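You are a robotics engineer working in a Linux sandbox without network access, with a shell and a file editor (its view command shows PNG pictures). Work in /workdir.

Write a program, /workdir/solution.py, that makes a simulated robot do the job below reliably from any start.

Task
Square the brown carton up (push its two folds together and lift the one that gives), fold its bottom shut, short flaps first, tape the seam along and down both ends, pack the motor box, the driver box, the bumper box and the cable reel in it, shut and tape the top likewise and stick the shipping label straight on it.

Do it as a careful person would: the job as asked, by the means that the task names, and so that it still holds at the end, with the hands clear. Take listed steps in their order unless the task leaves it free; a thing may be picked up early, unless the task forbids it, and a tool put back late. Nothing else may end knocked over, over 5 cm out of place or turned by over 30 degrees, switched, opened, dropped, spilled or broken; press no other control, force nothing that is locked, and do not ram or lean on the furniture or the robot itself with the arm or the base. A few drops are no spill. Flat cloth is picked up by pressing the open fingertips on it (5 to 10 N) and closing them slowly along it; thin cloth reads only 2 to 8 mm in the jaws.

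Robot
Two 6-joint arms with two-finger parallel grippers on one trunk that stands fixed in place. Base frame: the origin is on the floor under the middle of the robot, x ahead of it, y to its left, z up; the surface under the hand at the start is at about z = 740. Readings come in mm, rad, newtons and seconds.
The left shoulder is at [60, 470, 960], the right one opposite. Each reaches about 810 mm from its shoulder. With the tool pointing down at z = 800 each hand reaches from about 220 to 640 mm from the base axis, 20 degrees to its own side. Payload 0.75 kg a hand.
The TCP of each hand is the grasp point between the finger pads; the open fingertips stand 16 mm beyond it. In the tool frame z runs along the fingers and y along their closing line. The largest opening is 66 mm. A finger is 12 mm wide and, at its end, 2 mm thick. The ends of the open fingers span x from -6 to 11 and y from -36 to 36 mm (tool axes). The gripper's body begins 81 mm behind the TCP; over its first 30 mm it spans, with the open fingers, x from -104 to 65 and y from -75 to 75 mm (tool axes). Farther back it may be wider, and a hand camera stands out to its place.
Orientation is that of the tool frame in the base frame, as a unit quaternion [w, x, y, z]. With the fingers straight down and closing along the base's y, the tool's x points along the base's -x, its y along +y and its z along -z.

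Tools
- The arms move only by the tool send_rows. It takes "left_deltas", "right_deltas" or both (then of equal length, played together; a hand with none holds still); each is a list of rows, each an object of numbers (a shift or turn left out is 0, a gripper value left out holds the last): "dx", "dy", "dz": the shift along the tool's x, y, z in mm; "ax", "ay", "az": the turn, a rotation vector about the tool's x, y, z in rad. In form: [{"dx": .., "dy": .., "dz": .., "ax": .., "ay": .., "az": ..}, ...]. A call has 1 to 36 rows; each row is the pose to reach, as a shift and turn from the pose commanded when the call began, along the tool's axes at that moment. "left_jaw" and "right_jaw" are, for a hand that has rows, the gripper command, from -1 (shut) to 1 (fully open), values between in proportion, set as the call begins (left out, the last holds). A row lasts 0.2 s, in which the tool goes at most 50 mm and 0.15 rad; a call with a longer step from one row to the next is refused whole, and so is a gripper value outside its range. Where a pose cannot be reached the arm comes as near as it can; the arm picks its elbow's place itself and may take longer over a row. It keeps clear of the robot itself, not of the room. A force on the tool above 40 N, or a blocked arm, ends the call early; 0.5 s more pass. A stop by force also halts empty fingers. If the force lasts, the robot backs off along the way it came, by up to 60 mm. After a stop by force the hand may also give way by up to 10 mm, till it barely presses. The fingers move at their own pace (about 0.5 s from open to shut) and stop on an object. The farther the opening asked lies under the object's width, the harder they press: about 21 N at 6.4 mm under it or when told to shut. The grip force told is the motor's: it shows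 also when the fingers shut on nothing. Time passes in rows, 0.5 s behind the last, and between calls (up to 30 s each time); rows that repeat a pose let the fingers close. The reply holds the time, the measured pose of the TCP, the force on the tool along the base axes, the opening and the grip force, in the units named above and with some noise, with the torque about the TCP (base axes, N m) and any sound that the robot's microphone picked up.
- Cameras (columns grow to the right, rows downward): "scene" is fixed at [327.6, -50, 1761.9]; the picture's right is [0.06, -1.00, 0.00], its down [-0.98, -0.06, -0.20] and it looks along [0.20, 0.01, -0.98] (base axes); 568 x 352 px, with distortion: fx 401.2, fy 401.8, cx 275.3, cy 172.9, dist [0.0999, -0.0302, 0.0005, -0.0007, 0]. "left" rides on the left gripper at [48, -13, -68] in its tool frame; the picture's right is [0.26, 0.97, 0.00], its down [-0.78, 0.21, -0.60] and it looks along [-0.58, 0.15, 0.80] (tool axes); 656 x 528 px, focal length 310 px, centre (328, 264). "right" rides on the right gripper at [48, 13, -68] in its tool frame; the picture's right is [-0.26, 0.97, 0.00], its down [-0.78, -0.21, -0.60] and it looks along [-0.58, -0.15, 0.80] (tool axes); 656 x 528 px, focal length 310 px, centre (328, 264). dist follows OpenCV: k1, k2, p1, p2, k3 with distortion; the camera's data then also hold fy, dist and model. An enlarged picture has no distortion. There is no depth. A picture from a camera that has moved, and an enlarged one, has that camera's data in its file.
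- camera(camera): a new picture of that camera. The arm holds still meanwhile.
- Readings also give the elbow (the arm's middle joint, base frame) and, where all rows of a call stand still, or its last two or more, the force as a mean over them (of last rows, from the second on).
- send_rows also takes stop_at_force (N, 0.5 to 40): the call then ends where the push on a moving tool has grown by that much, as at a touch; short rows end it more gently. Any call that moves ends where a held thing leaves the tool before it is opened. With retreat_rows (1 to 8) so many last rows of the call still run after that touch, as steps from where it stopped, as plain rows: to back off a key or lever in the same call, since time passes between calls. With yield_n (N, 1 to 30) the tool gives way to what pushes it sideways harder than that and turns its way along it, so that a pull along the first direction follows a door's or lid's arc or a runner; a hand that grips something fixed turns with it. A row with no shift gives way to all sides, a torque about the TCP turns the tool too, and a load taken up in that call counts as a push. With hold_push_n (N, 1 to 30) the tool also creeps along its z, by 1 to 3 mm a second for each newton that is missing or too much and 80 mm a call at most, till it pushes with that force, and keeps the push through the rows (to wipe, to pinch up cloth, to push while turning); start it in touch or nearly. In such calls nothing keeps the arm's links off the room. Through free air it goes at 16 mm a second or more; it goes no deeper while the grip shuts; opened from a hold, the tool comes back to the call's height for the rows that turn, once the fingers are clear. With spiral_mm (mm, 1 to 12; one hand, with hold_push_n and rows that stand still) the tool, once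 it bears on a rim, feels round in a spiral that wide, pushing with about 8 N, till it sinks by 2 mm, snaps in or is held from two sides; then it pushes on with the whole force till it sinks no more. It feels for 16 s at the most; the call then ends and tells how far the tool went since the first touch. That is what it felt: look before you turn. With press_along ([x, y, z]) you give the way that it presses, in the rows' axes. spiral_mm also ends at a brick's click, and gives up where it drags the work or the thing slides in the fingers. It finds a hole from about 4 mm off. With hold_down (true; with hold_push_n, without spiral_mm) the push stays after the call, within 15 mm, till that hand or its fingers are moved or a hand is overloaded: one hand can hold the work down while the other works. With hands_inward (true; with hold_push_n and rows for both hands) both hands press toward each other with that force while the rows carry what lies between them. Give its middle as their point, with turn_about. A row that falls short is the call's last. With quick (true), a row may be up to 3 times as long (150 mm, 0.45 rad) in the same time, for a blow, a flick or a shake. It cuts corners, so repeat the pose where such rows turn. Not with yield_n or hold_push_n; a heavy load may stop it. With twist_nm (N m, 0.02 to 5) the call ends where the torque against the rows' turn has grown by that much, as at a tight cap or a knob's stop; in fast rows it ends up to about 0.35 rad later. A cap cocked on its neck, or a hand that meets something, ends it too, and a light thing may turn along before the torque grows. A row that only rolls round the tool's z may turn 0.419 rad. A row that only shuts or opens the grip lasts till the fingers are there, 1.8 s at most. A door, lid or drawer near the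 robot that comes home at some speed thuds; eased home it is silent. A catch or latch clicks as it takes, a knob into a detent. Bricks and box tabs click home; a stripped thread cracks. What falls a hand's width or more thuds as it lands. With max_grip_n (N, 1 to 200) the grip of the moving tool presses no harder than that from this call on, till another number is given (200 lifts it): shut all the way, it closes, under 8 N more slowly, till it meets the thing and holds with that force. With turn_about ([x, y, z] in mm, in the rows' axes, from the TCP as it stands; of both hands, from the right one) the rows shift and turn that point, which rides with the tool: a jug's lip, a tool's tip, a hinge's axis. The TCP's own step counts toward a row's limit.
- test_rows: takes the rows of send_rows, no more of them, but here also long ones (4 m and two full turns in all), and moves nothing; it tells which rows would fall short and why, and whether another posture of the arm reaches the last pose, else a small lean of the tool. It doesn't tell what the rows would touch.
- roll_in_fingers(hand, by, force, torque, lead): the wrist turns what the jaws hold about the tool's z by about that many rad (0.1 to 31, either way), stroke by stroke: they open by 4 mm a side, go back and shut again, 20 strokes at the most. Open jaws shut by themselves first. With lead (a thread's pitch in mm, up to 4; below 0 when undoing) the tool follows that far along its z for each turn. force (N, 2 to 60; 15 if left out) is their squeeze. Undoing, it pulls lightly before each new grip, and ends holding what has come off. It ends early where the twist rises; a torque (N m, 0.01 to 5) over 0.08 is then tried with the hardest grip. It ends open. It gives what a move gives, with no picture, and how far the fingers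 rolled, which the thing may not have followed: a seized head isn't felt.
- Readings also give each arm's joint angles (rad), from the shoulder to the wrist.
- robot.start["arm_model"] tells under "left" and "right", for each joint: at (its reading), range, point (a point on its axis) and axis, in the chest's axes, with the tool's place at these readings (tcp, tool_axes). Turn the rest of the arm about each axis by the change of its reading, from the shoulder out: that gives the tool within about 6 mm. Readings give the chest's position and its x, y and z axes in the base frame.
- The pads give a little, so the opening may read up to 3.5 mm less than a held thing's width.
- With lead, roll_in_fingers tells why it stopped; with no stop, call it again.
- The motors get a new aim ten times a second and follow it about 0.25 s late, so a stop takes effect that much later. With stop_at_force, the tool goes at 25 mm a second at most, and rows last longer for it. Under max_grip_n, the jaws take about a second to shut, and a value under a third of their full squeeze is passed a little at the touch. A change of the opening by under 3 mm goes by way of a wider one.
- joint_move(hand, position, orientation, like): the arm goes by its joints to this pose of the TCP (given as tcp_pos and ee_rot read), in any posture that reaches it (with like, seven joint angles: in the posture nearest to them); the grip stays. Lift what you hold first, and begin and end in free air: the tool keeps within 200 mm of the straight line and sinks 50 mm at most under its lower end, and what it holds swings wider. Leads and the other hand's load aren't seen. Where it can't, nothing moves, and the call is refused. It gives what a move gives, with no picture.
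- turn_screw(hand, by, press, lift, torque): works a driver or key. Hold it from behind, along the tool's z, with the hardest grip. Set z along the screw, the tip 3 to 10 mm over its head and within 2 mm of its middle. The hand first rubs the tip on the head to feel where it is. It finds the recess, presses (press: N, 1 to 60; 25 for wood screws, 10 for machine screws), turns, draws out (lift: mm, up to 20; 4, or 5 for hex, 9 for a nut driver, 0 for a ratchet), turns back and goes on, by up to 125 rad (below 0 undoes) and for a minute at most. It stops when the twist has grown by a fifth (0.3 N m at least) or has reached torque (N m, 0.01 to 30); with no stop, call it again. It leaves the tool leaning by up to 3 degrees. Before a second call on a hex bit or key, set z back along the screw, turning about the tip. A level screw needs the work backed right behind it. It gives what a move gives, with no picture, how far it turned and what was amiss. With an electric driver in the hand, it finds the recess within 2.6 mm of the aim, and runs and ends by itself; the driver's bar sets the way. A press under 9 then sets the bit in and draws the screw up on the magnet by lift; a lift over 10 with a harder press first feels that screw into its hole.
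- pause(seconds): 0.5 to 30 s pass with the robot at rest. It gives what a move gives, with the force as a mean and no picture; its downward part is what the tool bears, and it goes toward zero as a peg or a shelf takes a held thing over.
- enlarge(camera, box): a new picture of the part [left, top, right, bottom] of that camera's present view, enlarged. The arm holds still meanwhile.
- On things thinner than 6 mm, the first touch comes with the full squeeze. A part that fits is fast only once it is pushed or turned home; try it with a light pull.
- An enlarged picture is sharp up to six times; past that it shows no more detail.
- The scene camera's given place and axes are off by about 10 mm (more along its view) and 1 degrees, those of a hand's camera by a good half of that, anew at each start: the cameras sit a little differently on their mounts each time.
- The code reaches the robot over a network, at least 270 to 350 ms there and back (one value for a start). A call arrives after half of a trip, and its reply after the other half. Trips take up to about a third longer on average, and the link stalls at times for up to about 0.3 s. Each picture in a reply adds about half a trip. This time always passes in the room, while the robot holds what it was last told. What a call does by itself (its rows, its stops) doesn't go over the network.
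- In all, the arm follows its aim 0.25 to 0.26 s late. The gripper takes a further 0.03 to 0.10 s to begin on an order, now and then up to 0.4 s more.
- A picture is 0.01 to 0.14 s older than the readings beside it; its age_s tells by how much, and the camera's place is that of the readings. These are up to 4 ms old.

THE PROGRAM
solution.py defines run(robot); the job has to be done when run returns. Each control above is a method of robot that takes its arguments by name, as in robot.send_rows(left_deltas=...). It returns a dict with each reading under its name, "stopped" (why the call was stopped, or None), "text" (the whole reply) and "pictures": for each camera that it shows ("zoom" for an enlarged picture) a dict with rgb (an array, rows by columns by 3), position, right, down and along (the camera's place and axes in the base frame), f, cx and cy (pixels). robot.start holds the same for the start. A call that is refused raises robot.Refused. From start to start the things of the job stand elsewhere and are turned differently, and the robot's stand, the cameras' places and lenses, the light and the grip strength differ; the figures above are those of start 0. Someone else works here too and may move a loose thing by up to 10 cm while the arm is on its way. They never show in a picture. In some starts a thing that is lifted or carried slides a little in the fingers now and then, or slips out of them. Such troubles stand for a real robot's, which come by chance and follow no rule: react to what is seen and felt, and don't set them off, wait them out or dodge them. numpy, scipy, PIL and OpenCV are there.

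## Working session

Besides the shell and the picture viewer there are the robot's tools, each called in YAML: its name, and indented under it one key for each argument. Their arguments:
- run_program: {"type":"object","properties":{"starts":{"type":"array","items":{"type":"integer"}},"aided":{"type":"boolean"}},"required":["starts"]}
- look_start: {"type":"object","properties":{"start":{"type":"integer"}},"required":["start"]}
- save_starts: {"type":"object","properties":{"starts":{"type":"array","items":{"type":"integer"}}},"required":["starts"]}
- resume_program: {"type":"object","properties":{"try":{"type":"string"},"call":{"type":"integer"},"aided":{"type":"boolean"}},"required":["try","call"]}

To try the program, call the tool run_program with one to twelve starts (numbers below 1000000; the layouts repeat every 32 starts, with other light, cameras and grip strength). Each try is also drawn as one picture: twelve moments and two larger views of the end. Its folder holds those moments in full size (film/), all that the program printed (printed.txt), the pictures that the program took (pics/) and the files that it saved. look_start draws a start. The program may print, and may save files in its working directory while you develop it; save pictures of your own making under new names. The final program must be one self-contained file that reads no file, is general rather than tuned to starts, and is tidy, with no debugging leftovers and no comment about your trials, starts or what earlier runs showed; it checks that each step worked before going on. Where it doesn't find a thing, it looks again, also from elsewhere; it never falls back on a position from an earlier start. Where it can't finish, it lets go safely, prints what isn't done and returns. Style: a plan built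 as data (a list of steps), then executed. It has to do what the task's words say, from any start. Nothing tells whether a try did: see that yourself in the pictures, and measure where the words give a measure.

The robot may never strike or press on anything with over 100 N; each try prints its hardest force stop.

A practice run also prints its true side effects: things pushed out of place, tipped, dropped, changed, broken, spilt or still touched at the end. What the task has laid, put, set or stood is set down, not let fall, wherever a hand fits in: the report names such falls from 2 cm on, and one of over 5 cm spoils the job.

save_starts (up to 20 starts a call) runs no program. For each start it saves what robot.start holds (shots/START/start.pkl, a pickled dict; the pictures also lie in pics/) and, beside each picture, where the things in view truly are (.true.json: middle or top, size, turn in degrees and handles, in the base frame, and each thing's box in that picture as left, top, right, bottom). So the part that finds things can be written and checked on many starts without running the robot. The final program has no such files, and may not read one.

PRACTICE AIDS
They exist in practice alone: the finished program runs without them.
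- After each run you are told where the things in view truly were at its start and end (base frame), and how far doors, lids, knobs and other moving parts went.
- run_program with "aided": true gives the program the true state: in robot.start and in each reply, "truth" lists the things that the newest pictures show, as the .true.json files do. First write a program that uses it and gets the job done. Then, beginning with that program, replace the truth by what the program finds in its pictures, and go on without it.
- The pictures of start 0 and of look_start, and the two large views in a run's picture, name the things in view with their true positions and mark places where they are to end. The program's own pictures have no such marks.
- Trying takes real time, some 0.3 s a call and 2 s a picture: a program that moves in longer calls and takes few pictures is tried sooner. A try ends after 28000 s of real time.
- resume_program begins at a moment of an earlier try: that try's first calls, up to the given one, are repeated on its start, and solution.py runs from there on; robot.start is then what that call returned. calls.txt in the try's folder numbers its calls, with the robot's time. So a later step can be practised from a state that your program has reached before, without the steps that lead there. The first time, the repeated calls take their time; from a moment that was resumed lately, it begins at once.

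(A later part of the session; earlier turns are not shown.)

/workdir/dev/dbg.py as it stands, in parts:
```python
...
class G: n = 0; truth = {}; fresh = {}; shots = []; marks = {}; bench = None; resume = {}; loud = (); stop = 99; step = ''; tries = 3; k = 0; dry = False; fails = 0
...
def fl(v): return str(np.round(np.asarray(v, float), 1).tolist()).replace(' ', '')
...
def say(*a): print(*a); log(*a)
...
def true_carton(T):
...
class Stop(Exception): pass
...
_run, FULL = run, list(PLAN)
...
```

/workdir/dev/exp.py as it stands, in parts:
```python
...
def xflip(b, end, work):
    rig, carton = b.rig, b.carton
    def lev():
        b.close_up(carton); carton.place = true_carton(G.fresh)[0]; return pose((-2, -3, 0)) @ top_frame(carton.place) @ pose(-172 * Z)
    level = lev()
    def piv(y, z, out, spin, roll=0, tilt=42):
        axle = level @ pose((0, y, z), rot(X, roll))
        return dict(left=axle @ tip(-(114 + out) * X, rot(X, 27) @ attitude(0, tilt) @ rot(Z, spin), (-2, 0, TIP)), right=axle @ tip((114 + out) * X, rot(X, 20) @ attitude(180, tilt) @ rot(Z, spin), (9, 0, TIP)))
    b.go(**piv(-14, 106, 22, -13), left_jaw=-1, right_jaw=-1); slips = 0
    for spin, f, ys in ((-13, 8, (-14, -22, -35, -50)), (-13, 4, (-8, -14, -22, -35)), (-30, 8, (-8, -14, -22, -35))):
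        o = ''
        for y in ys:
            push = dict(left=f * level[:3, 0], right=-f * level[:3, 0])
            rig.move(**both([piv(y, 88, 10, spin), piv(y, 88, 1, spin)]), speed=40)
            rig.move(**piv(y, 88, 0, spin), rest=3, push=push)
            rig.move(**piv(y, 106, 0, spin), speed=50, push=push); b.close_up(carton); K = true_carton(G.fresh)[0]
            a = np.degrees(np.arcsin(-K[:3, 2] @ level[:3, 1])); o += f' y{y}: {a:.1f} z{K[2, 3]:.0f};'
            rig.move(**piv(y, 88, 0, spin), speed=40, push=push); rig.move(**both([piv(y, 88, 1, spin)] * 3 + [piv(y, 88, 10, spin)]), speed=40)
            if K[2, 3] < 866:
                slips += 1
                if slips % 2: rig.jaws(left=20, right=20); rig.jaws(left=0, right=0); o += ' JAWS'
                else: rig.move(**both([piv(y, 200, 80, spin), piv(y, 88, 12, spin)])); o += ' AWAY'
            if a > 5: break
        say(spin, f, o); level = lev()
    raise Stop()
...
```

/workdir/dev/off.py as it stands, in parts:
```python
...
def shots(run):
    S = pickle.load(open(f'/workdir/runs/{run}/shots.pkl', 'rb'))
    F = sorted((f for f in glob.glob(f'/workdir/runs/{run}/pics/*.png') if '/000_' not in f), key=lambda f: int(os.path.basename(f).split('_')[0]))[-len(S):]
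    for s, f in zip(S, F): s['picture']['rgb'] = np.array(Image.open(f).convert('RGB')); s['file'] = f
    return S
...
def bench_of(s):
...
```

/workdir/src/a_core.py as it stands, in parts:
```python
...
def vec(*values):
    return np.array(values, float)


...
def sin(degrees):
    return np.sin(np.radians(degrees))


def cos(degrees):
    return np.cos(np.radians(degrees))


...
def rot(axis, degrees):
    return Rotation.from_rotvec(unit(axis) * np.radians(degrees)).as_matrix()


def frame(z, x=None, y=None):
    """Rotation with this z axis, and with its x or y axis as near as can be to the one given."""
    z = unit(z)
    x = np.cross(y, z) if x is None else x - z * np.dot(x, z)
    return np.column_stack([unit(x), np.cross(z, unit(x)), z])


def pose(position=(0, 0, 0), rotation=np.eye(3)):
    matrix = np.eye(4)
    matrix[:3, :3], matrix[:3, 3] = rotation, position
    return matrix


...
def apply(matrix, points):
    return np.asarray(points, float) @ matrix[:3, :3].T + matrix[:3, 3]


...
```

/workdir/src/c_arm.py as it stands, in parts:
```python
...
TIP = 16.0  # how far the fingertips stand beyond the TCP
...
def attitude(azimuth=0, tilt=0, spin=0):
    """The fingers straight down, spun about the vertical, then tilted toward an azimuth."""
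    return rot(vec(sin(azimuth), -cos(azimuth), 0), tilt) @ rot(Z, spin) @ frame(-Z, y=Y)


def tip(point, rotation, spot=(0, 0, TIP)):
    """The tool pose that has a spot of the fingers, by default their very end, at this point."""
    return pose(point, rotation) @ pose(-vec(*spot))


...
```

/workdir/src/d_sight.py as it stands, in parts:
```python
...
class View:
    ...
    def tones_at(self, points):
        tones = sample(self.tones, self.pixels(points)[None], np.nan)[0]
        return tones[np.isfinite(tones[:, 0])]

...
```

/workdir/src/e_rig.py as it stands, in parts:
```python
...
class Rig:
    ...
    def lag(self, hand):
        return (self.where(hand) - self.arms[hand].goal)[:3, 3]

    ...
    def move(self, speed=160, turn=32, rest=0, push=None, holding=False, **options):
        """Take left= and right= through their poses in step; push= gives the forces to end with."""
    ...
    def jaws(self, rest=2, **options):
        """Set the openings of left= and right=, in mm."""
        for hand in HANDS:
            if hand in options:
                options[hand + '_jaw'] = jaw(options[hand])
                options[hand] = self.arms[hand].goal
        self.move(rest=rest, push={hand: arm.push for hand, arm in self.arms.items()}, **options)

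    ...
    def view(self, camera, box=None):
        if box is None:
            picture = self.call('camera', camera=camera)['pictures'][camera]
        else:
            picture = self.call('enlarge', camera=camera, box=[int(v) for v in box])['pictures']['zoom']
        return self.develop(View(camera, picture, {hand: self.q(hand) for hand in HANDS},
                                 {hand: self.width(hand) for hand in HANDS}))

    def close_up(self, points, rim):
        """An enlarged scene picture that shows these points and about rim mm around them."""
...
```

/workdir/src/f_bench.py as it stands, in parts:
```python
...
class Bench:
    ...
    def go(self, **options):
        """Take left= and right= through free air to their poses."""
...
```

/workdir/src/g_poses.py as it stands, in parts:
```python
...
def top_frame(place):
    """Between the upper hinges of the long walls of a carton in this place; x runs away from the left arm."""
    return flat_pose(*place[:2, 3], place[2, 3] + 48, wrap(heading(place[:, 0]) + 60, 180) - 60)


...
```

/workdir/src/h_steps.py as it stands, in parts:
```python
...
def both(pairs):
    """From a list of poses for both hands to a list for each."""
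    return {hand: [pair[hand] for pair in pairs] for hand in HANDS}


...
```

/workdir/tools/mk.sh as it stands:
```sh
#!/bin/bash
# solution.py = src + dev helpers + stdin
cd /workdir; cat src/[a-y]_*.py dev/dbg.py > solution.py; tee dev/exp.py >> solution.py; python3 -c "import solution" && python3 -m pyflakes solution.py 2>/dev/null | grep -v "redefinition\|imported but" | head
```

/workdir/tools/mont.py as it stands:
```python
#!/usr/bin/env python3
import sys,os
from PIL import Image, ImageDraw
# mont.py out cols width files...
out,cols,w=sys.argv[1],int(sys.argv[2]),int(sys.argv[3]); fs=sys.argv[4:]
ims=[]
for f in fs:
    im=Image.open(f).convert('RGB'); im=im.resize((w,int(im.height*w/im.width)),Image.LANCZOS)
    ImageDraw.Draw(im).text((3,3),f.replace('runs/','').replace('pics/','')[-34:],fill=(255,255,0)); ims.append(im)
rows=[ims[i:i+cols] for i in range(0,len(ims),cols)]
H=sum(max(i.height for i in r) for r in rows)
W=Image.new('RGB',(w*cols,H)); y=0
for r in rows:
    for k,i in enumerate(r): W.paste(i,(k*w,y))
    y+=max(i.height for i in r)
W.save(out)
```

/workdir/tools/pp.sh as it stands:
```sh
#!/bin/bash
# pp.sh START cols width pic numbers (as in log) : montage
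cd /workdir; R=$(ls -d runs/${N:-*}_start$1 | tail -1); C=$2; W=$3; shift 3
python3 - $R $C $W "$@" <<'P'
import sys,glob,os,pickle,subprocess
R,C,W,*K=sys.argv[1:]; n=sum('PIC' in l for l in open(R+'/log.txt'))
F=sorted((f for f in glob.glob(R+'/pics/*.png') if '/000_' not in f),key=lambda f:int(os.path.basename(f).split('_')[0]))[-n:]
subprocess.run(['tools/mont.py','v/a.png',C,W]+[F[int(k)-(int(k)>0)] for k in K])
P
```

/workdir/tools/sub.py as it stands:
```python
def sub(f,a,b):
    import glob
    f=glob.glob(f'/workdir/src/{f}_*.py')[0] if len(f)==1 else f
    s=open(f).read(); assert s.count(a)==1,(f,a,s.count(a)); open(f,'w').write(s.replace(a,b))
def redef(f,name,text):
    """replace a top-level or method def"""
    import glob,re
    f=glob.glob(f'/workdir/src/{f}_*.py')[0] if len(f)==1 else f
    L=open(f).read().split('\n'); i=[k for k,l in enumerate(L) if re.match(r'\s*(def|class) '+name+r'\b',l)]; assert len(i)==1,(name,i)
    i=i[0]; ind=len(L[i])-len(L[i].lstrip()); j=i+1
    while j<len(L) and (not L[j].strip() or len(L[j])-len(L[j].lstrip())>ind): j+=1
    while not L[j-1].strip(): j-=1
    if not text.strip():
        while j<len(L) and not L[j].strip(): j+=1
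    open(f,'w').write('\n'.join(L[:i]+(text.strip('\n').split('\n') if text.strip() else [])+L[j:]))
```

```bash
cd /workdir; grep -v '^ *$' runs/050_start10/printed.txt | tail -22 | cut -c1-170; echo; sed -n '/^def main/,$p' runs/050_start10/solution.py | tail -16 | cut -c1-230; echo; cut -c1-170 runs/053_start10/printed.txt | head -14; grep -v "PIC" runs/061_start10/log.txt | sed -n 2,9p | cut -c1-170;  grep -v "PIC" runs/061_start10/log.txt | sed -n 30,36p | cut -c1-170
```

```text
   roller [-114.3    4.   -27.1] axis [ -0.7 -57.3   2. ]
   gun  centre [ 6.4 -3.7  1.7] handle [ 4.5  9.3 -1. ] yaw -39.0 tilt 87 []
   HEARD 134 snap heard: snap
[141 t=336] laid |r p[472 -534 771] e[4.5 -1.4 9.1] F[-9 2 19] w21.8
{'name': 'red tape gun', 'centre': [515.0, -515.0, 769.0], 'size': [307.0, 125.0, 58.0], 'yaw': 5.0, 'tilt': 0, 'foot_top_z': [740.0, 798.0], 'handles': [[424.0, -541.0, 
[147 t=350] out |l p[316 -62 859] e[0.7 -0.7 1.1] F[-3 6 2] w0.0 |r p[535 -212 860] e[-1.5 1.1 -0.4] F[-12 -4 0] w66.1
[148 t=352] squeeze |l p[323 -65 859] e[0.7 0.1 1.6] F[-11 15 4] w0.0 |r p[531 -213 863] e[0.9 -4.2 2.1] F[24 -2 0] w66.1
   K [427.6, -136.5, 864.0] x [0.84, -0.54, 0.0] z [0.0, 0.0, -1.0] th 88.2 lB90 bB90 rB90 fB90 
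[150 t=354] up |l p[322 -67 864] e[0.1 -1.4 0.9] F[-10 6 -5] w0.0 |r p[531 -213 874] e[1.5 -4. 8.2] F[5 -9 -2] w66.1
   K [427.9, -136.8, 868.1] x [0.84, -0.54, 0.0] z [-0.0, -0.0, -1.0] th 88.2 lB90 bB90 rB90 fB90 
[152 t=356] up |l p[322 -67 871] e[-0.6 -1.7 1.6] F[-10 6 -4] w0.0 |r p[531 -213 875] e[1.3 -4.1 2.3] F[14 -4 -3] w66.1
   K [427.2, -137.8, 872.4] x [0.84, -0.54, -0.03] z [-0.03, 0.01, -1.0] th 88.2 lB90 bB90 rB90 fB90 
[154 t=358] up |l p[323 -66 884] e[0.4 -0.1 1.5] F[-8 6 -4] w0.0 |r p[532 -212 892] e[1.8 -3.5 6.8] F[5 -8 -4] w66.1
   K [428.0, -135.8, 887.3] x [0.84, -0.54, -0.01] z [-0.01, 0.01, -1.0] th 88.2 lB90 bB90 rB90 fB90 
[156 t=361] up |l p[366 -27 912] e[1.3 1.7 -1.1] F[-1 3 -4] w0.0 |r p[484 -253 916] e[0.5 -3. 0.3] F[13 -8 -1] w66.1
   K [427.0, -136.7, 864.0] x [0.46, -0.89, -0.0] z [0.0, 0.0, -1.0] th 88.2 lB90 bB90 rB90 fB90 
[158 t=364] roll |l p[366 -28 917] e[1.6 0.6 4. ] F[-1 2 -1] w0.0 |r p[480 -254 912] e[-2.5 3.9 7.3] F[-2 -7 7] w65.2
   K [441.5, -129.2, 864.0] x [0.45, -0.89, -0.0] z [0.0, 0.0, -1.0] th 88.2 lB90 bB90 rB90 fB90 
[160 t=368] roll |l p[365 -29 918] e[0.7 -0.1 5.7] F[-2 2 -2] w0.0 |r p[487 -246 902] e[-3.5 7.4 -3.1] F[-7 -7 1] w66.1
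   K [450.3, -121.0, 864.9] x [0.55, -0.84, 0.01] z [0.0, -0.01, -1.0] th 88.2 lB90 bB90 rB90 fB90 
[162 t=372] roll |l p[365 -29 920] e[0.7 -0.2 6.9] F[-2 3 -2] w0.0 |r p[479 -245 916] e[-4.4 4.4 0.7] F[11 -4 0] w66.1
   K [450.2, -119.2, 864.0] x [0.55, -0.83, -0.0] z [0.0, 0.0, -1.0] th 88.2 lB90 bB90 rB90 fB90 

        ps=[P(*l) for l in L]; d=vec(cos(L[-1][0]),sin(L[-1][0]),0)*f
        b.move(**{h:[p[h] for p in ps] for h in HANDS},push=dict(left=d,right=-d),**k)
    b.travel(left=raised(P(h0,0,0,25)["left"],80),right=F@tip((126,-60,50),hand(180,0,180) if 0 else frame(vec(-.1,.3,-1),y=Y)),left_jaw=-1); b.move(right=F@tip((128,0,10),frame(vec(-.15,0,-1),y=Y))); go([(h0,0,0,8)],0,speed=60,ta
    for z in (5,12,25): go([(h0,z,0)],9,speed=20,tag='up'); K=look(b,size=330)
    if K[2,3]<875:
        go([(h0,25,0,6)],0); go([(h0,0,0,6)],0); go([(h0,0,0)],16,speed=20,rest=6,tag='squeeze')
        for z in (10,25): go([(h0,z,0)],16,speed=20,tag='up'); K=look(b,size=330)
        b.view('left'); b.view('right')
        if K[2,3]<875 and not dry(b): return
    f=norm(b.arms['left'].push)
    go([(-50,40,0),(-63,55,0)],f,speed=60,tag='up'); look(b)
    for a in (0,60,120): go([(-63,55,a+k) for k in range(5,61,5)],f,tag='roll'); K=look(b)
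    if K[2,2]<.5 and not dry(b): return
    go([(-55,0,180),(-48,-25,180),(-48,-42,180)],f,speed=50,tag='down'); look(b)
    go([(-48,-40,180)],0,rest=4); go([(-48,-40,180,25)],0,speed=40); go([(-48,60,180,40)],0); look(b)


[160 t=366] out |l p[363 -20 857] e[1.6 1.1 -1. ] F[0 -1 2] w0.0 |r p[489 -256 860] e[0.4 0.7 -0.4] F[1 2 3] w66.1
[161 t=368] squeeze |l p[368 -28 856] e[2.8 0.8 -1.6] F[-11 22 2] w0.0 |r p[485 -254 858] e[-0.1 -4.9 -3.1] F[14 -11 -3] w66.1
[162 t=369] up10 |l p[369 -28 870] e[4.2 0.8 2. ] F[-7 13 -4] w0.0 |r p[486 -254 871] e[1. -5.3 0.5] F[5 -13 -4] w66.1
   K [431.5, -136.6, 864.0] x [0.48, -0.88, 0.0] z [-0.0, -0.0, -1.0] th 88.2 lB90 bB90 rB90 fB90 
[164 t=371] up20 |l p[369 -28 878] e[4.1 0.4 0.6] F[-6 15 -4] w0.0 |r p[485 -255 880] e[-0. -5.6 -0.7] F[7 -13 -4] w66.1
   K [431.2, -137.0, 864.0] x [0.48, -0.88, -0.0] z [-0.0, -0.0, -1.0] th 88.2 lB90 bB90 rB90 fB90 
[166 t=373] up30 |l p[369 -29 890] e[4. -0.1 2.1] F[-6 14 -6] w0.0 |r p[485 -255 891] e[0. -5.7 0.4] F[6 -13 -4] w66.1
   K [431.0, -137.0, 864.0] x [0.48, -0.88, -0.0] z [-0.0, -0.0, -1.0] th 88.2 lB90 bB90 rB90 fB90 
[168 t=375] up40 |l p[369 -29 899] e[3.9 -0.2 1.6] F[-6 14 -4] w0.0 |r p[485 -255 902] e[0.4 -5.6 1.5] F[9 -11 -4] w66.1
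   K [431.4, -137.0, 864.0] x [0.48, -0.88, -0.0] z [-0.0, -0.0, -1.0] th 88.2 lB90 bB90 rB90 fB90 
[170 t=377] up55 |l p[369 -30 916] e[3.6 -1.3 3.2] F[-7 14 -4] w0.0 |r p[486 -255 915] e[1.5 -6. -0.4] F[6 -13 -4] w66.1
   K [430.4, -135.8, 864.9] x [0.49, -0.87, 0.01] z [0.0, -0.01, -1.0] th 88.2 lB90 bB90 rB90 fB90 
                                                                                                                                                                          
  [164 t=419] xflip:1753 |l [283,-60,854] e[-3.9,-1.2,-1.4] F[1,-3,2] w0 |r [527,-240,852] e[-1.4,0.5,-0.8] F[1,0,2] w0
  [165 t=421] xflip:1758 |l [304,-72,837] e[0.4,0.1,-0.6] F[-2,9,2] w0 |r [512,-226,837] e[0.6,0.9,2.3] F[11,2,-3] w0
  [166 t=422] xflip:1759 |l [304,-73,835] e[-0.3,-0.8,-2.1] F[-10,15,1] w0 |r [511,-226,838] e[0.6,0.3,3.4] F[16,-3,-3] w0
  [167 t=424] xflip:1760 |l [304,-72,857] e[-0.2,0.5,1.5] F[-8,8,-4] w0 |r [509,-228,855] e[-2.1,-1.0,2.6] F[8,-6,-4] w0
  [169 t=426] xflip:1762 |l [304,-75,837] e[-0.7,-2.3,0.2] F[-7,8,3] w0 |r [510,-230,835] e[-1.0,-3.2,1.0] F[9,-6,2] w0
  [170 t=427] xflip:1762 |l [296,-69,840] e[-0.8,-3.1,2.6] F[2,-9,-3] w0 |r [519,-233,834] e[-0.0,-0.6,-0.3] F[-10,-2,1] w0
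  [171 t=430] xflip:1765 |l [296,-69,840] e[-0.8,-2.5,2.4] F[2,-8,-3] w20 |r [519,-234,834] e[0.4,-0.8,-0.1] F[3,0,0] w20
  [172 t=431] xflip:1765 |l [296,-68,839] e[-1.0,-1.3,2.0] F[2,-8,-3] w0 |r [519,-234,834] e[0.4,-0.8,-0.1] F[-2,-1,-1] w0
  [196 t=469] xflip:1758 |l [304,-75,837] e[-0.3,0.1,0.0] F[-2,9,2] w0 |r [519,-223,835] e[1.5,-0.1,1.0] F[11,2,-3] w0
  [197 t=470] xflip:1759 |l [303,-77,835] e[-1.4,-1.7,-2.5] F[-4,12,2] w0 |r [517,-223,837] e[0.2,-0.5,2.2] F[8,-1,-2] w0
  [198 t=472] xflip:1760 |l [304,-77,856] e[-1.0,-1.9,0.4] F[-4,5,-4] w0 |r [516,-223,853] e[-0.6,-1.3,1.1] F[4,-3,-3] w0
  [200 t=474] xflip:1762 |l [304,-79,839] e[-0.8,-3.3,2.2] F[-4,0,2] w0 |r [517,-223,835] e[0.6,-1.1,1.0] F[6,-4,1] w0
  [201 t=475] xflip:1762 |l [297,-71,840] e[0.4,-1.6,2.6] F[2,-9,-3] w0 |r [524,-227,834] e[-0.3,0.8,0.1] F[-11,-2,1] w0
  [202 t=478] xflip:1765 |l [297,-70,840] e[0.5,-0.7,3.0] F[1,-6,-2] w20 |r [524,-227,834] e[-0.3,0.8,0.1] F[3,1,0] w20
  [203 t=480] xflip:1765 |l [297,-71,841] e[0.5,-0.9,4.1] F[2,-5,-2] w0 |r [524,-227,834] e[-0.3,0.8,0.1] F[3,1,0] w0
```

```bash
cd /workdir; python3 - <<'P'
exec(open('tools/sub.py').read())
sub('dev/exp.py',"""    b.go(**piv(-14, 106, 22, -13), left_jaw=-1""","""    rig.jaws(left=66, right=66, rest=3)
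    b.go(**piv(-14, 106, 22, -13), left_jaw=-1""")
sub('dev/exp.py',"""                if slips % 2: rig.jaws(left=20, right=20); rig.jaws(left=0, right=0); o += ' JAWS'
                else: rig.move(**both([piv(y, 200, 80, spin), piv(y, 88, 12, spin)])); o += ' AWAY'
""","""                if slips > 3: say(o); raise Stop()
                if slips == 1: rig.move(**piv(y, 88, 30, spin)); rig.jaws(left=66, right=66, rest=4); rig.jaws(left=0, right=0); o += ' JAWS'
                else: rig.move(**piv(y, 230, 50, spin)); rig.jaws(left=66, right=66, rest=4); rig.jaws(left=0, right=0); rig.move(**piv(y, 100, 22, spin)); o += ' AWAY'
""")
sub('dev/exp.py',"((-13, 8, (-14, -22, -35, -50)), (-13, 4, (-8, -14, -22, -35)), (-30, 8, (-8, -14, -22, -35)))","((-13, 8, (-8, -14, -22, -35)), (-13, 5, (-8, -14, -22)), (-30, 8, (-8, -14, -22)))")
P
cp dev/exp.py /tmp/e.py; tools/mk.sh < /tmp/e.py
```

```text
(no output)
```

resume_program:
  try: "058_start10"
  call: 161
  aided: true

```text
start 10: the program ran to its end; ended at 478 s after 39 calls; force stops 0; side effects: none; picture: runs/062_start10/film.png
truly, at the start (base frame, mm): brown carton middle [470.0, -125.0, 742.0], turned -90.0 degrees; motor box middle [311.0, 81.0, 759.0], turned -171.0 degrees; brown carton inside top [428.0, -125.0, 818.0], turned -90.0 degrees; driver box middle [320.0, 238.0, 751.0], turned 98.0 degrees; bumper box middle [414.0, 36.0, 756.0], turned -30.0 degrees; cable reel middle [467.0, 207.0, 757.0], turned -19.0 degrees; shipping label middle [600.0, 100.0, 815.0], turned -90.0 degrees; brown carton left bottom flap middle [388.0, -90.0, 748.0], turned to 0.0 degrees (shut 90.0, open 0.0); brown carton front bottom flap middle [384.0, -125.0, 742.0], turned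 to 0.0 degrees (shut 90.0, open 0.0); brown carton back bottom flap middle [384.0, -275.0, 751.0], turned to 0.0 degrees (shut 90.0, open 0.0); brown carton left wall middle [470.0, -90.0, 748.0], turned to 2.0 degrees (shut 90.0, open 0.0); brown carton back wall middle [470.0, -275.0, 751.0], turned to 178.0 degrees (shut 90.0, open 0.0); label feeder middle [626.0, 100.0, 777.0], turned -90.0 degrees; brown carton left top flap middle [552.0, -90.0, 748.0], turned to 0.0 degrees (shut 90.0, open 0.0); brown carton front top flap middle [556.0, -125.0, 742.0], turned to 0.0 degrees (shut 90.0, open 0.0); brown carton back top flap middle [556.0, -275.0, 751.0], turned to 0.0 degrees (shut 90.0, open 0.0)
truly, at the end (base frame, mm): brown carton middle [464.0, -75.0, 864.0], turned 144.0 degrees; motor box middle [320.0, 345.0, 759.0], turned -26.0 degrees; brown carton inside top [420.0, -137.0, 906.0], turned 144.0 degrees; driver box middle [320.0, 238.0, 751.0], turned 98.0 degrees; bumper box middle [404.0, 305.0, 756.0], turned 18.0 degrees; cable reel middle [467.0, 207.0, 757.0], turned -19.0 degrees; shipping label middle [600.0, 100.0, 815.0], turned -90.0 degrees; brown carton right wall middle [327.0, -70.0, 864.0], turned to 88.1 degrees (shut 90.0, open 0.0); brown carton left wall middle [508.0, -201.0, 864.0], turned to 88.1 degrees (shut 90.0, open 0.0); brown carton left top flap middle [508.0, -201.0, 782.0], turned to 0.0 degrees (shut 90.0, open 0.0); brown carton right top flap middle [327.0, -70.0, 782.0], turned to -0.0 degrees (shut 90.0, open 0.0); brown carton right bottom flap middle [357.0, -93.0, 908.0], turned to 90.7 degrees (shut 90.0, open 0.0); brown carton left bottom flap middle [478.0, -178.0, 908.0], turned to 89.8 degrees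 (shut 90.0, open 0.0); brown carton back wall middle [371.0, -196.0, 864.0], turned to 91.9 degrees (shut 90.0, open 0.0); brown carton back bottom flap middle [393.0, -165.0, 912.0], turned to 90.0 degrees (shut 90.0, open 0.0); brown carton back top flap middle [371.0, -196.0, 778.0], turned to 1.1 degrees (shut 90.0, open 0.0)
truly, parts that move: brown carton left bottom flap turns from 90 (shut) to 0 (open) degrees: 0 at the start, 0 to 90.4 on the way, 89.8 at the end; brown carton front bottom flap turns from 90 (shut) to 0 (open) degrees: 0 at the start, 0 to 90.3 on the way, 90.1 at the end; brown carton back bottom flap turns from 90 (shut) to 0 (open) degrees: 0 at the start, 0 to 90.2 on the way, 90 at the end; brown carton left wall turns from 90 (shut) to 0 (open) degrees: 2 at the start, 2 to 88.1 on the way, 88.1 at the end; brown carton back wall turns from 90 (shut) to 0 (open) degrees: 178 at the start, 91.9 to 178 on the way, 91.9 at the end; brown carton left top flap turns from 90 (shut) to 0 (open) degrees: 0 at the start, 0 to 0 on the way, 0 at the end; brown carton front top flap turns from 90 (shut) to 0 (open) degrees: 0 at the start, 0 to 0 on the way, 0 at the end; brown carton back top flap turns from 90 (shut) to 0 (open) degrees: 0 at the start, 0 to 1.5 on the way, 1.1 at the end
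```

```bash
cd /workdir; cut -c1-220 $(ls -d runs/*_start10 | tail -1)/printed.txt | head -20
```

```text
== 11 x call 161 t=410
 y-8: 0.0 z864; JAWS y-14: -0.0 z864; AWAY y-22: -0.0 z864; AWAY y-35: -0.0 z864;
stopped at 11 call 200
                                                                                                                                                                                                                            
```

```bash
cd /workdir; tools/mk.sh <<'E'
G.tries = 1
G.resume = {10: '058'}
def xflip(b, end, work):
    rig, carton = b.rig, b.carton
    def lev():
        b.close_up(carton); carton.place = true_carton(G.fresh)[0]; return pose((-2, -3, 0)) @ top_frame(carton.place) @ pose(-172 * Z)
    level = lev()
    def old(axle, out): return dict(left=axle @ tip(-(114 + out) * X, rot(Z, 12) @ attitude(0, 48), (-2, 0, 16)), right=axle @ tip((114 + out) * X, rot(Z, -12) @ frame(vec(-cos(55), 0, -sin(55)), y=Y), (9, 0, 16)))
    def gen(spin, w, tilt=42):
        def f(axle, out):
            o = {}
            for h, s, R in (('left', -1, rot(X, 27) @ attitude(0, tilt) @ rot(Z, spin)), ('right', 1, rot(X, 20) @ attitude(180, tilt) @ rot(Z, spin))):
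                spot = min((vec(x, y, TIP) for x in (-2, 9) for y in (-w / 2 - 1, w / 2 + 1)), key=lambda p: s * (R @ p)[0])
                o[h] = axle @ tip(s * (114 + out) * X, R, spot)
            return o
        return f
    b.go(**old(level @ pose((0, -35, 112)), 22))
    for name, P, w, y, z in (('old', old, 0, -35, 92), ('new z100', gen(-13, 0), 0, -35, 100), ('open12', gen(-13, 12), 12, -35, 100), ('open40', gen(-13, 40), 40, -35, 100), ('new after toggle', gen(-13, 0), 0, -22, 90)):
        at = lambda up, out: P(level @ pose((0, y, z + up)), out); push = dict(left=8 * level[:3, 0], right=-8 * level[:3, 0])
        rig.move(**at(0, 16)); rig.jaws(left=w, right=w); rig.move(**at(0, 1), speed=30)
        rig.move(**at(0, 0), rest=3, push=push)
        rig.move(**at(18, 0), speed=30, push=push); b.close_up(carton); K = true_carton(G.fresh)[0]
        say(name, f'{np.degrees(np.arcsin(-K[:3, 2] @ level[:3, 1])):.1f} z{K[2, 3]:.0f}', fl(K[:3, 0] * 57), fl(rig.lag('left')), fl(rig.lag('right')))
        if name in ('old', 'new z100'): rig.view('left'); rig.view('right')
        rig.move(**at(0, 0), speed=40, push=push); rig.move(**both([at(0, 1)] * 3))
        if name == 'open40': rig.jaws(left=0, right=0); rig.jaws(left=66, right=66)
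        rig.move(**at(0, 16), speed=60); level = lev()
    raise Stop()
FULL[11] = ('x', xflip, 1, 'pack')
E
```

```text
(no output)
```

resume_program:
  try: "058_start10"
  call: 161
  aided: true

```text
start 10: the program ran to its end; ended at 489 s after 59 calls; force stops 0; side effects: none; picture: runs/063_start10/film.png
truly, at the start (base frame, mm): brown carton middle [470.0, -125.0, 742.0], turned -90.0 degrees; motor box middle [311.0, 81.0, 759.0], turned -171.0 degrees; brown carton inside top [428.0, -125.0, 818.0], turned -90.0 degrees; driver box middle [320.0, 238.0, 751.0], turned 98.0 degrees; bumper box middle [414.0, 36.0, 756.0], turned -30.0 degrees; cable reel middle [467.0, 207.0, 757.0], turned -19.0 degrees; shipping label middle [600.0, 100.0, 815.0], turned -90.0 degrees; brown carton left bottom flap middle [388.0, -90.0, 748.0], turned to 0.0 degrees (shut 90.0, open 0.0); brown carton front bottom flap middle [384.0, -125.0, 742.0], turned to 0.0 degrees (shut 90.0, open 0.0); brown carton back bottom flap middle [384.0, -275.0, 751.0], turned to 0.0 degrees (shut 90.0, open 0.0); brown carton left wall middle [470.0, -90.0, 748.0], turned to 2.0 degrees (shut 90.0, open 0.0); brown carton back wall middle [470.0, -275.0, 751.0], turned to 178.0 degrees (shut 90.0, open 0.0); label feeder middle [626.0, 100.0, 777.0], turned -90.0 degrees; brown carton left top flap middle [552.0, -90.0, 748.0], turned to 0.0 degrees (shut 90.0, open 0.0); brown carton front top flap middle [556.0, -125.0, 742.0], turned to 0.0 degrees (shut 90.0, open 0.0); brown carton back top flap middle [556.0, -275.0, 751.0], turned to 0.0 degrees (shut 90.0, open 0.0)
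truly, at the end (base frame, mm): brown carton middle [461.0, -75.0, 864.0], turned 152.0 degrees; motor box middle [320.0, 345.0, 759.0], turned -26.0 degrees; brown carton inside top [425.0, -143.0, 906.0], turned 152.0 degrees; driver box middle [320.0, 238.0, 751.0], turned 98.0 degrees; bumper box middle [404.0, 305.0, 756.0], turned 18.0 degrees; cable reel middle [467.0, 207.0, 757.0], turned -19.0 degrees; shipping label middle [600.0, 100.0, 815.0], turned -90.0 degrees; brown carton right wall middle [324.0, -90.0, 864.0], turned to 88.1 degrees (shut 90.0, open 0.0); brown carton left wall middle [522.0, -195.0, 864.0], turned to 88.1 degrees (shut 90.0, open 0.0); brown carton left top flap middle [522.0, -195.0, 782.0], turned to 0.0 degrees (shut 90.0, open 0.0); brown carton right top flap middle [324.0, -89.0, 782.0], turned to -0.0 degrees (shut 90.0, open 0.0); brown carton right bottom flap middle [358.0, -108.0, 908.0], turned to 90.6 degrees (shut 90.0, open 0.0); brown carton left bottom flap middle [489.0, -176.0, 908.0], turned to 89.7 degrees (shut 90.0, open 0.0); brown carton back wall middle [385.0, -209.0, 864.0], turned to 91.9 degrees (shut 90.0, open 0.0); brown carton back bottom flap middle [403.0, -175.0, 912.0], turned to 89.9 degrees (shut 90.0, open 0.0); brown carton back top flap middle [385.0, -208.0, 778.0], turned to 1.0 degrees (shut 90.0, open 0.0)
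truly, parts that move: brown carton left bottom flap turns from 90 (shut) to 0 (open) degrees: 0 at the start, 0 to 90.4 on the way, 89.7 at the end; brown carton front bottom flap turns from 90 (shut) to 0 (open) degrees: 0 at the start, 0 to 90.3 on the way, 90 at the end; brown carton back bottom flap turns from 90 (shut) to 0 (open) degrees: 0 at the start, 0 to 90.2 on the way, 89.9 at the end; brown carton left wall turns from 90 (shut) to 0 (open) degrees: 2 at the start, 2 to 88.1 on the way, 88.1 at the end; brown carton back wall turns from 90 (shut) to 0 (open) degrees: 178 at the start, 91.9 to 178 on the way, 91.9 at the end; brown carton left top flap turns from 90 (shut) to 0 (open) degrees: 0 at the start, 0 to 0 on the way, 0 at the end; brown carton front top flap turns from 90 (shut) to 0 (open) degrees: 0 at the start, 0 to 0 on the way, 0 at the end; brown carton back top flap turns from 90 (shut) to 0 (open) degrees: 0 at the start, 0 to 1.5 on the way, 1 at the end
```

```bash
cd /workdir; cut -c1-220 $(ls -d runs/*_start10 | tail -1)/printed.txt | head -20; tools/pp.sh 10 3 600 2 3 4 6 7 8
```

```text
== 11 x call 161 t=410
old 6.3 z877 [45.4,-34.3,-2.3] [-1.2,-2.6,4.1] [-1.1,-1.7,0.8]
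new z100 0.0 z864 [46.1,-33.6,-0.0] [-0.3,-1.9,2.4] [-1.2,-1.6,1.9]
open12 -0.1 z864 [47.2,-32.0,0.0] [-1.1,-1.6,1.3] [-1.3,-1.9,2.6]
open40 -0.1 z864 [48.7,-29.7,0.0] [-1.3,-2.5,-0.9] [-1.4,0.4,1.5]
new after toggle 0.1 z864 [50.1,-27.2,-0.0] [-2.2,-2.4,1.4] [-1.6,-2.0,1.2]
stopped at 11 call 220
                                                                                                                                                                                                                            
```

View /workdir/v/a.png

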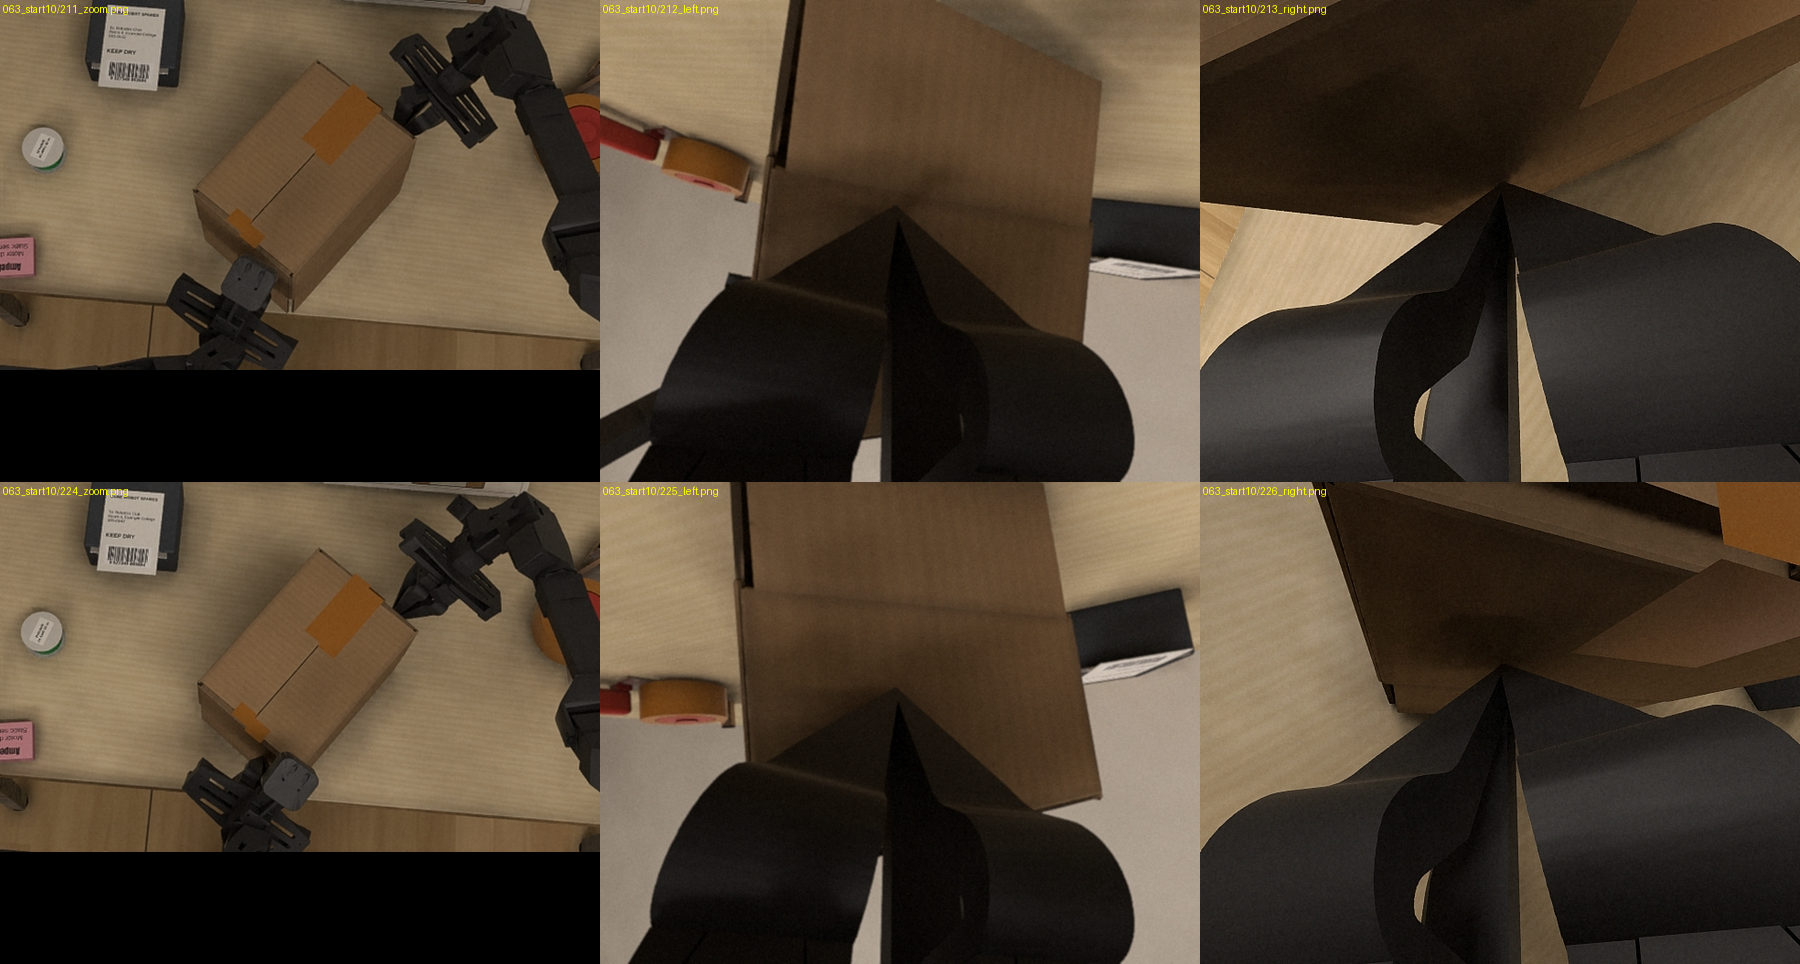

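```bash
cd /workdir
cat tools/dry.py; cat dev/stubs.py; python3 - <<'P'
exec(open('dev/off.py').read())
S=shots('060_start10'); b,v=bench_of(S[19]); top=top_frame(b.carton.place)
for y in (0,45): print((v.tones_at(apply(top,[(x,y,2) for x in range(-108,109,8)]))-b.rig.table_tones['scene'])[:,1]*10)
P
```

```text
# kinematic dry run of the plan: dry.py [layouts]
import sys
exec(open('/workdir/dev/lay.py').read().replace("if __name__=='__main__'","if 0"))
import traceback
def caller():
    for f in traceback.extract_stack()[::-1]:
        if f.filename.endswith(('h_steps.py','i_plan.py')): return f'{f.name}:{f.lineno}'
    return '-'
class Mock:
    class Refused(Exception): pass
    def __getattr__(s,n):
        def f(**k):
            W['t']+=0.35+k.get('seconds',0.5)+0.2*len(k.get('left_deltas') or k.get('right_deltas') or []); W['n']+=1
            r=dict(B.rig.reading,stopped=None,heard=['rip'])
            for h,a in B.arms.items():
                r[h+'_joint angles']=np.insert(a.q_goal,2,0)
                if h+'_jaw' in k: r[h+'_width']=(k[h+'_jaw']+1)*33 or (48 if 'pick' in caller() else 22 if 'take_gun' in caller() else 3 if 'stand_up' in caller() else 0)
            return r
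        return f
def note(kind,v,lim):
    k=(kind,caller())
    if v<lim: N[k]=min(N.get(k,1e9),v)
FINE_BODY={h:cloud(Arm(h).body,12) for h in HANDS}
_cmd=Arm.command
def command(a,q,push):
    if B:
        note(f'jump {a.name[0]}{np.round(q[3:],1)}',-np.abs(q-a.q_goal).max(),-1); note(f'limit {a.name[0]}{np.minimum(q-Q_MIN,Q_MAX-q).argmin()}',np.minimum(q-Q_MIN,Q_MAX-q).min(),.02)
        P=a.swept([a.true_pose(q)],B.rig.width(a.name)); o=B.arms['left' if a.name=='right' else 'right']
        note('plat '+a.name[0],clearance(np.vstack([P,cloud(a.solids(q)[-2:-1],60)]),[PLATFORM]),-8)
        for t in B.things:
            if t is not a.thing and t is not o.thing and norm(t.middle-P.mean(0))<520:
                own=t is B.carton or (t is B.gun and 'gun' in caller()) or (t is B.feeder and 'take_label' in caller()) or (t.name in B.goods and caller()[:3] in('pic','put'))
                Q=apply(a.true_pose(q),FINE_BODY[a.name]) if own else P; S=t.solids(); c=clearance(Q,S)
                if c<3 and not(t is B.carton and caller()[:5] in('fold_','stand','shift','squar','drag_') and not any(f.name=='go' for f in traceback.extract_stack())):
                    j=np.argmin([clearance(Q,[x]) for x in S]); Q=Q[(np.abs(within(S[j],Q))-S[j].half).max(1)<3]; i=np.argmin([clearance(x[None],[S[j]]) for x in Q]); p=apply(inv(a.true_pose(q)),Q[i])
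                    part=[n for n,x in zip(('rail','wrist','cam','back'),a.body) if clearance(p[None],[x])<.1] or ['fing']
                    note(f'{a.name[0]}.{part[0]}-{t.name.split()[-1]}{j}',c,2)
        R.setdefault(a.name,[]).append((P,a.solids(q)))
    return _cmd(a,q,push)
Arm.command=command
_call=Rig.call
def call(r,tool,**k):
    if R:
        n=max(map(len,R.values()))
        for h,a in B.arms.items(): R.setdefault(h,[(a.swept([a.goal],r.width(h)),a.solids(a.q_goal))]*n)
        for (p,s),(p2,s2) in zip(R['left'],R['right']):
            if norm(p.mean(0)-p2.mean(0))<600: note('arms',min(clearance(p,s2),clearance(p2,s)),22)
        R.clear()
    return _call(r,tool,**k)
Rig.call=call
def find(b,t,states=None,**k):
    W['t']+=1
    if states: t.place,t.form=states[0]
Bench.find=find
for n in 'confirm check_hold'.split(): setattr(Bench,n,lambda *a,**k:None)
exec(open('/workdir/dev/stubs.py').read())
def expect(c,m):
    if not c and m not in OKAY: note('EXPECT '+m,0,1)
def survey_(b):
    b.park(); b.spots={w:best_spot(b,*WORK[w]) for w in WORK}
PLAN[0]=('survey',survey_)
for s in [int(x) for x in sys.argv[1:]] or range(32):
    B=None; b=bench_of(s); b.rig.robot=Mock(); B=b; N={}; R={}; W=dict(t=0,n=0); picks=0
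    for name,step,*a in PLAN:
        try: step(b,*a)
        except Trouble as e: N[('TROUBLE '+str(e),name+' '+' '.join(f'{f.name}:{f.lineno}' for f in traceback.extract_tb(e.__traceback__) if 'h_steps' in f.filename))]=0
    print(s,f"t={W['t']:.0f} n={W['n']}",'; '.join(f'{k[0]}@{k[1]} {v:.2g}' for k,v in N.items()),flush=True)
OKAY=()
[-0.9 -0.7 -0.8 -0.6 -0.8 -0.6 -0.6 -0.7 -0.8 -5.6 -7.3 -6.9 -6.6 -6.7 -7.1 -7.2 -6.8 -6.6 -6.9 -6.2 -6.8 -6.5 -6.6 -6.2 -6.3 -5.3 -0.7 -1.2]
[-0.8 -1.1 -1.1 -1.  -0.9 -0.9 -1.2 -1.  -1.  -1.1 -1.1 -1.  -1.1 -1.  -0.9 -1.  -1.  -1.  -1.1 -1.1 -1.  -1.  -1.1 -0.9 -1.1 -1.1 -1.1 -0.9]
```

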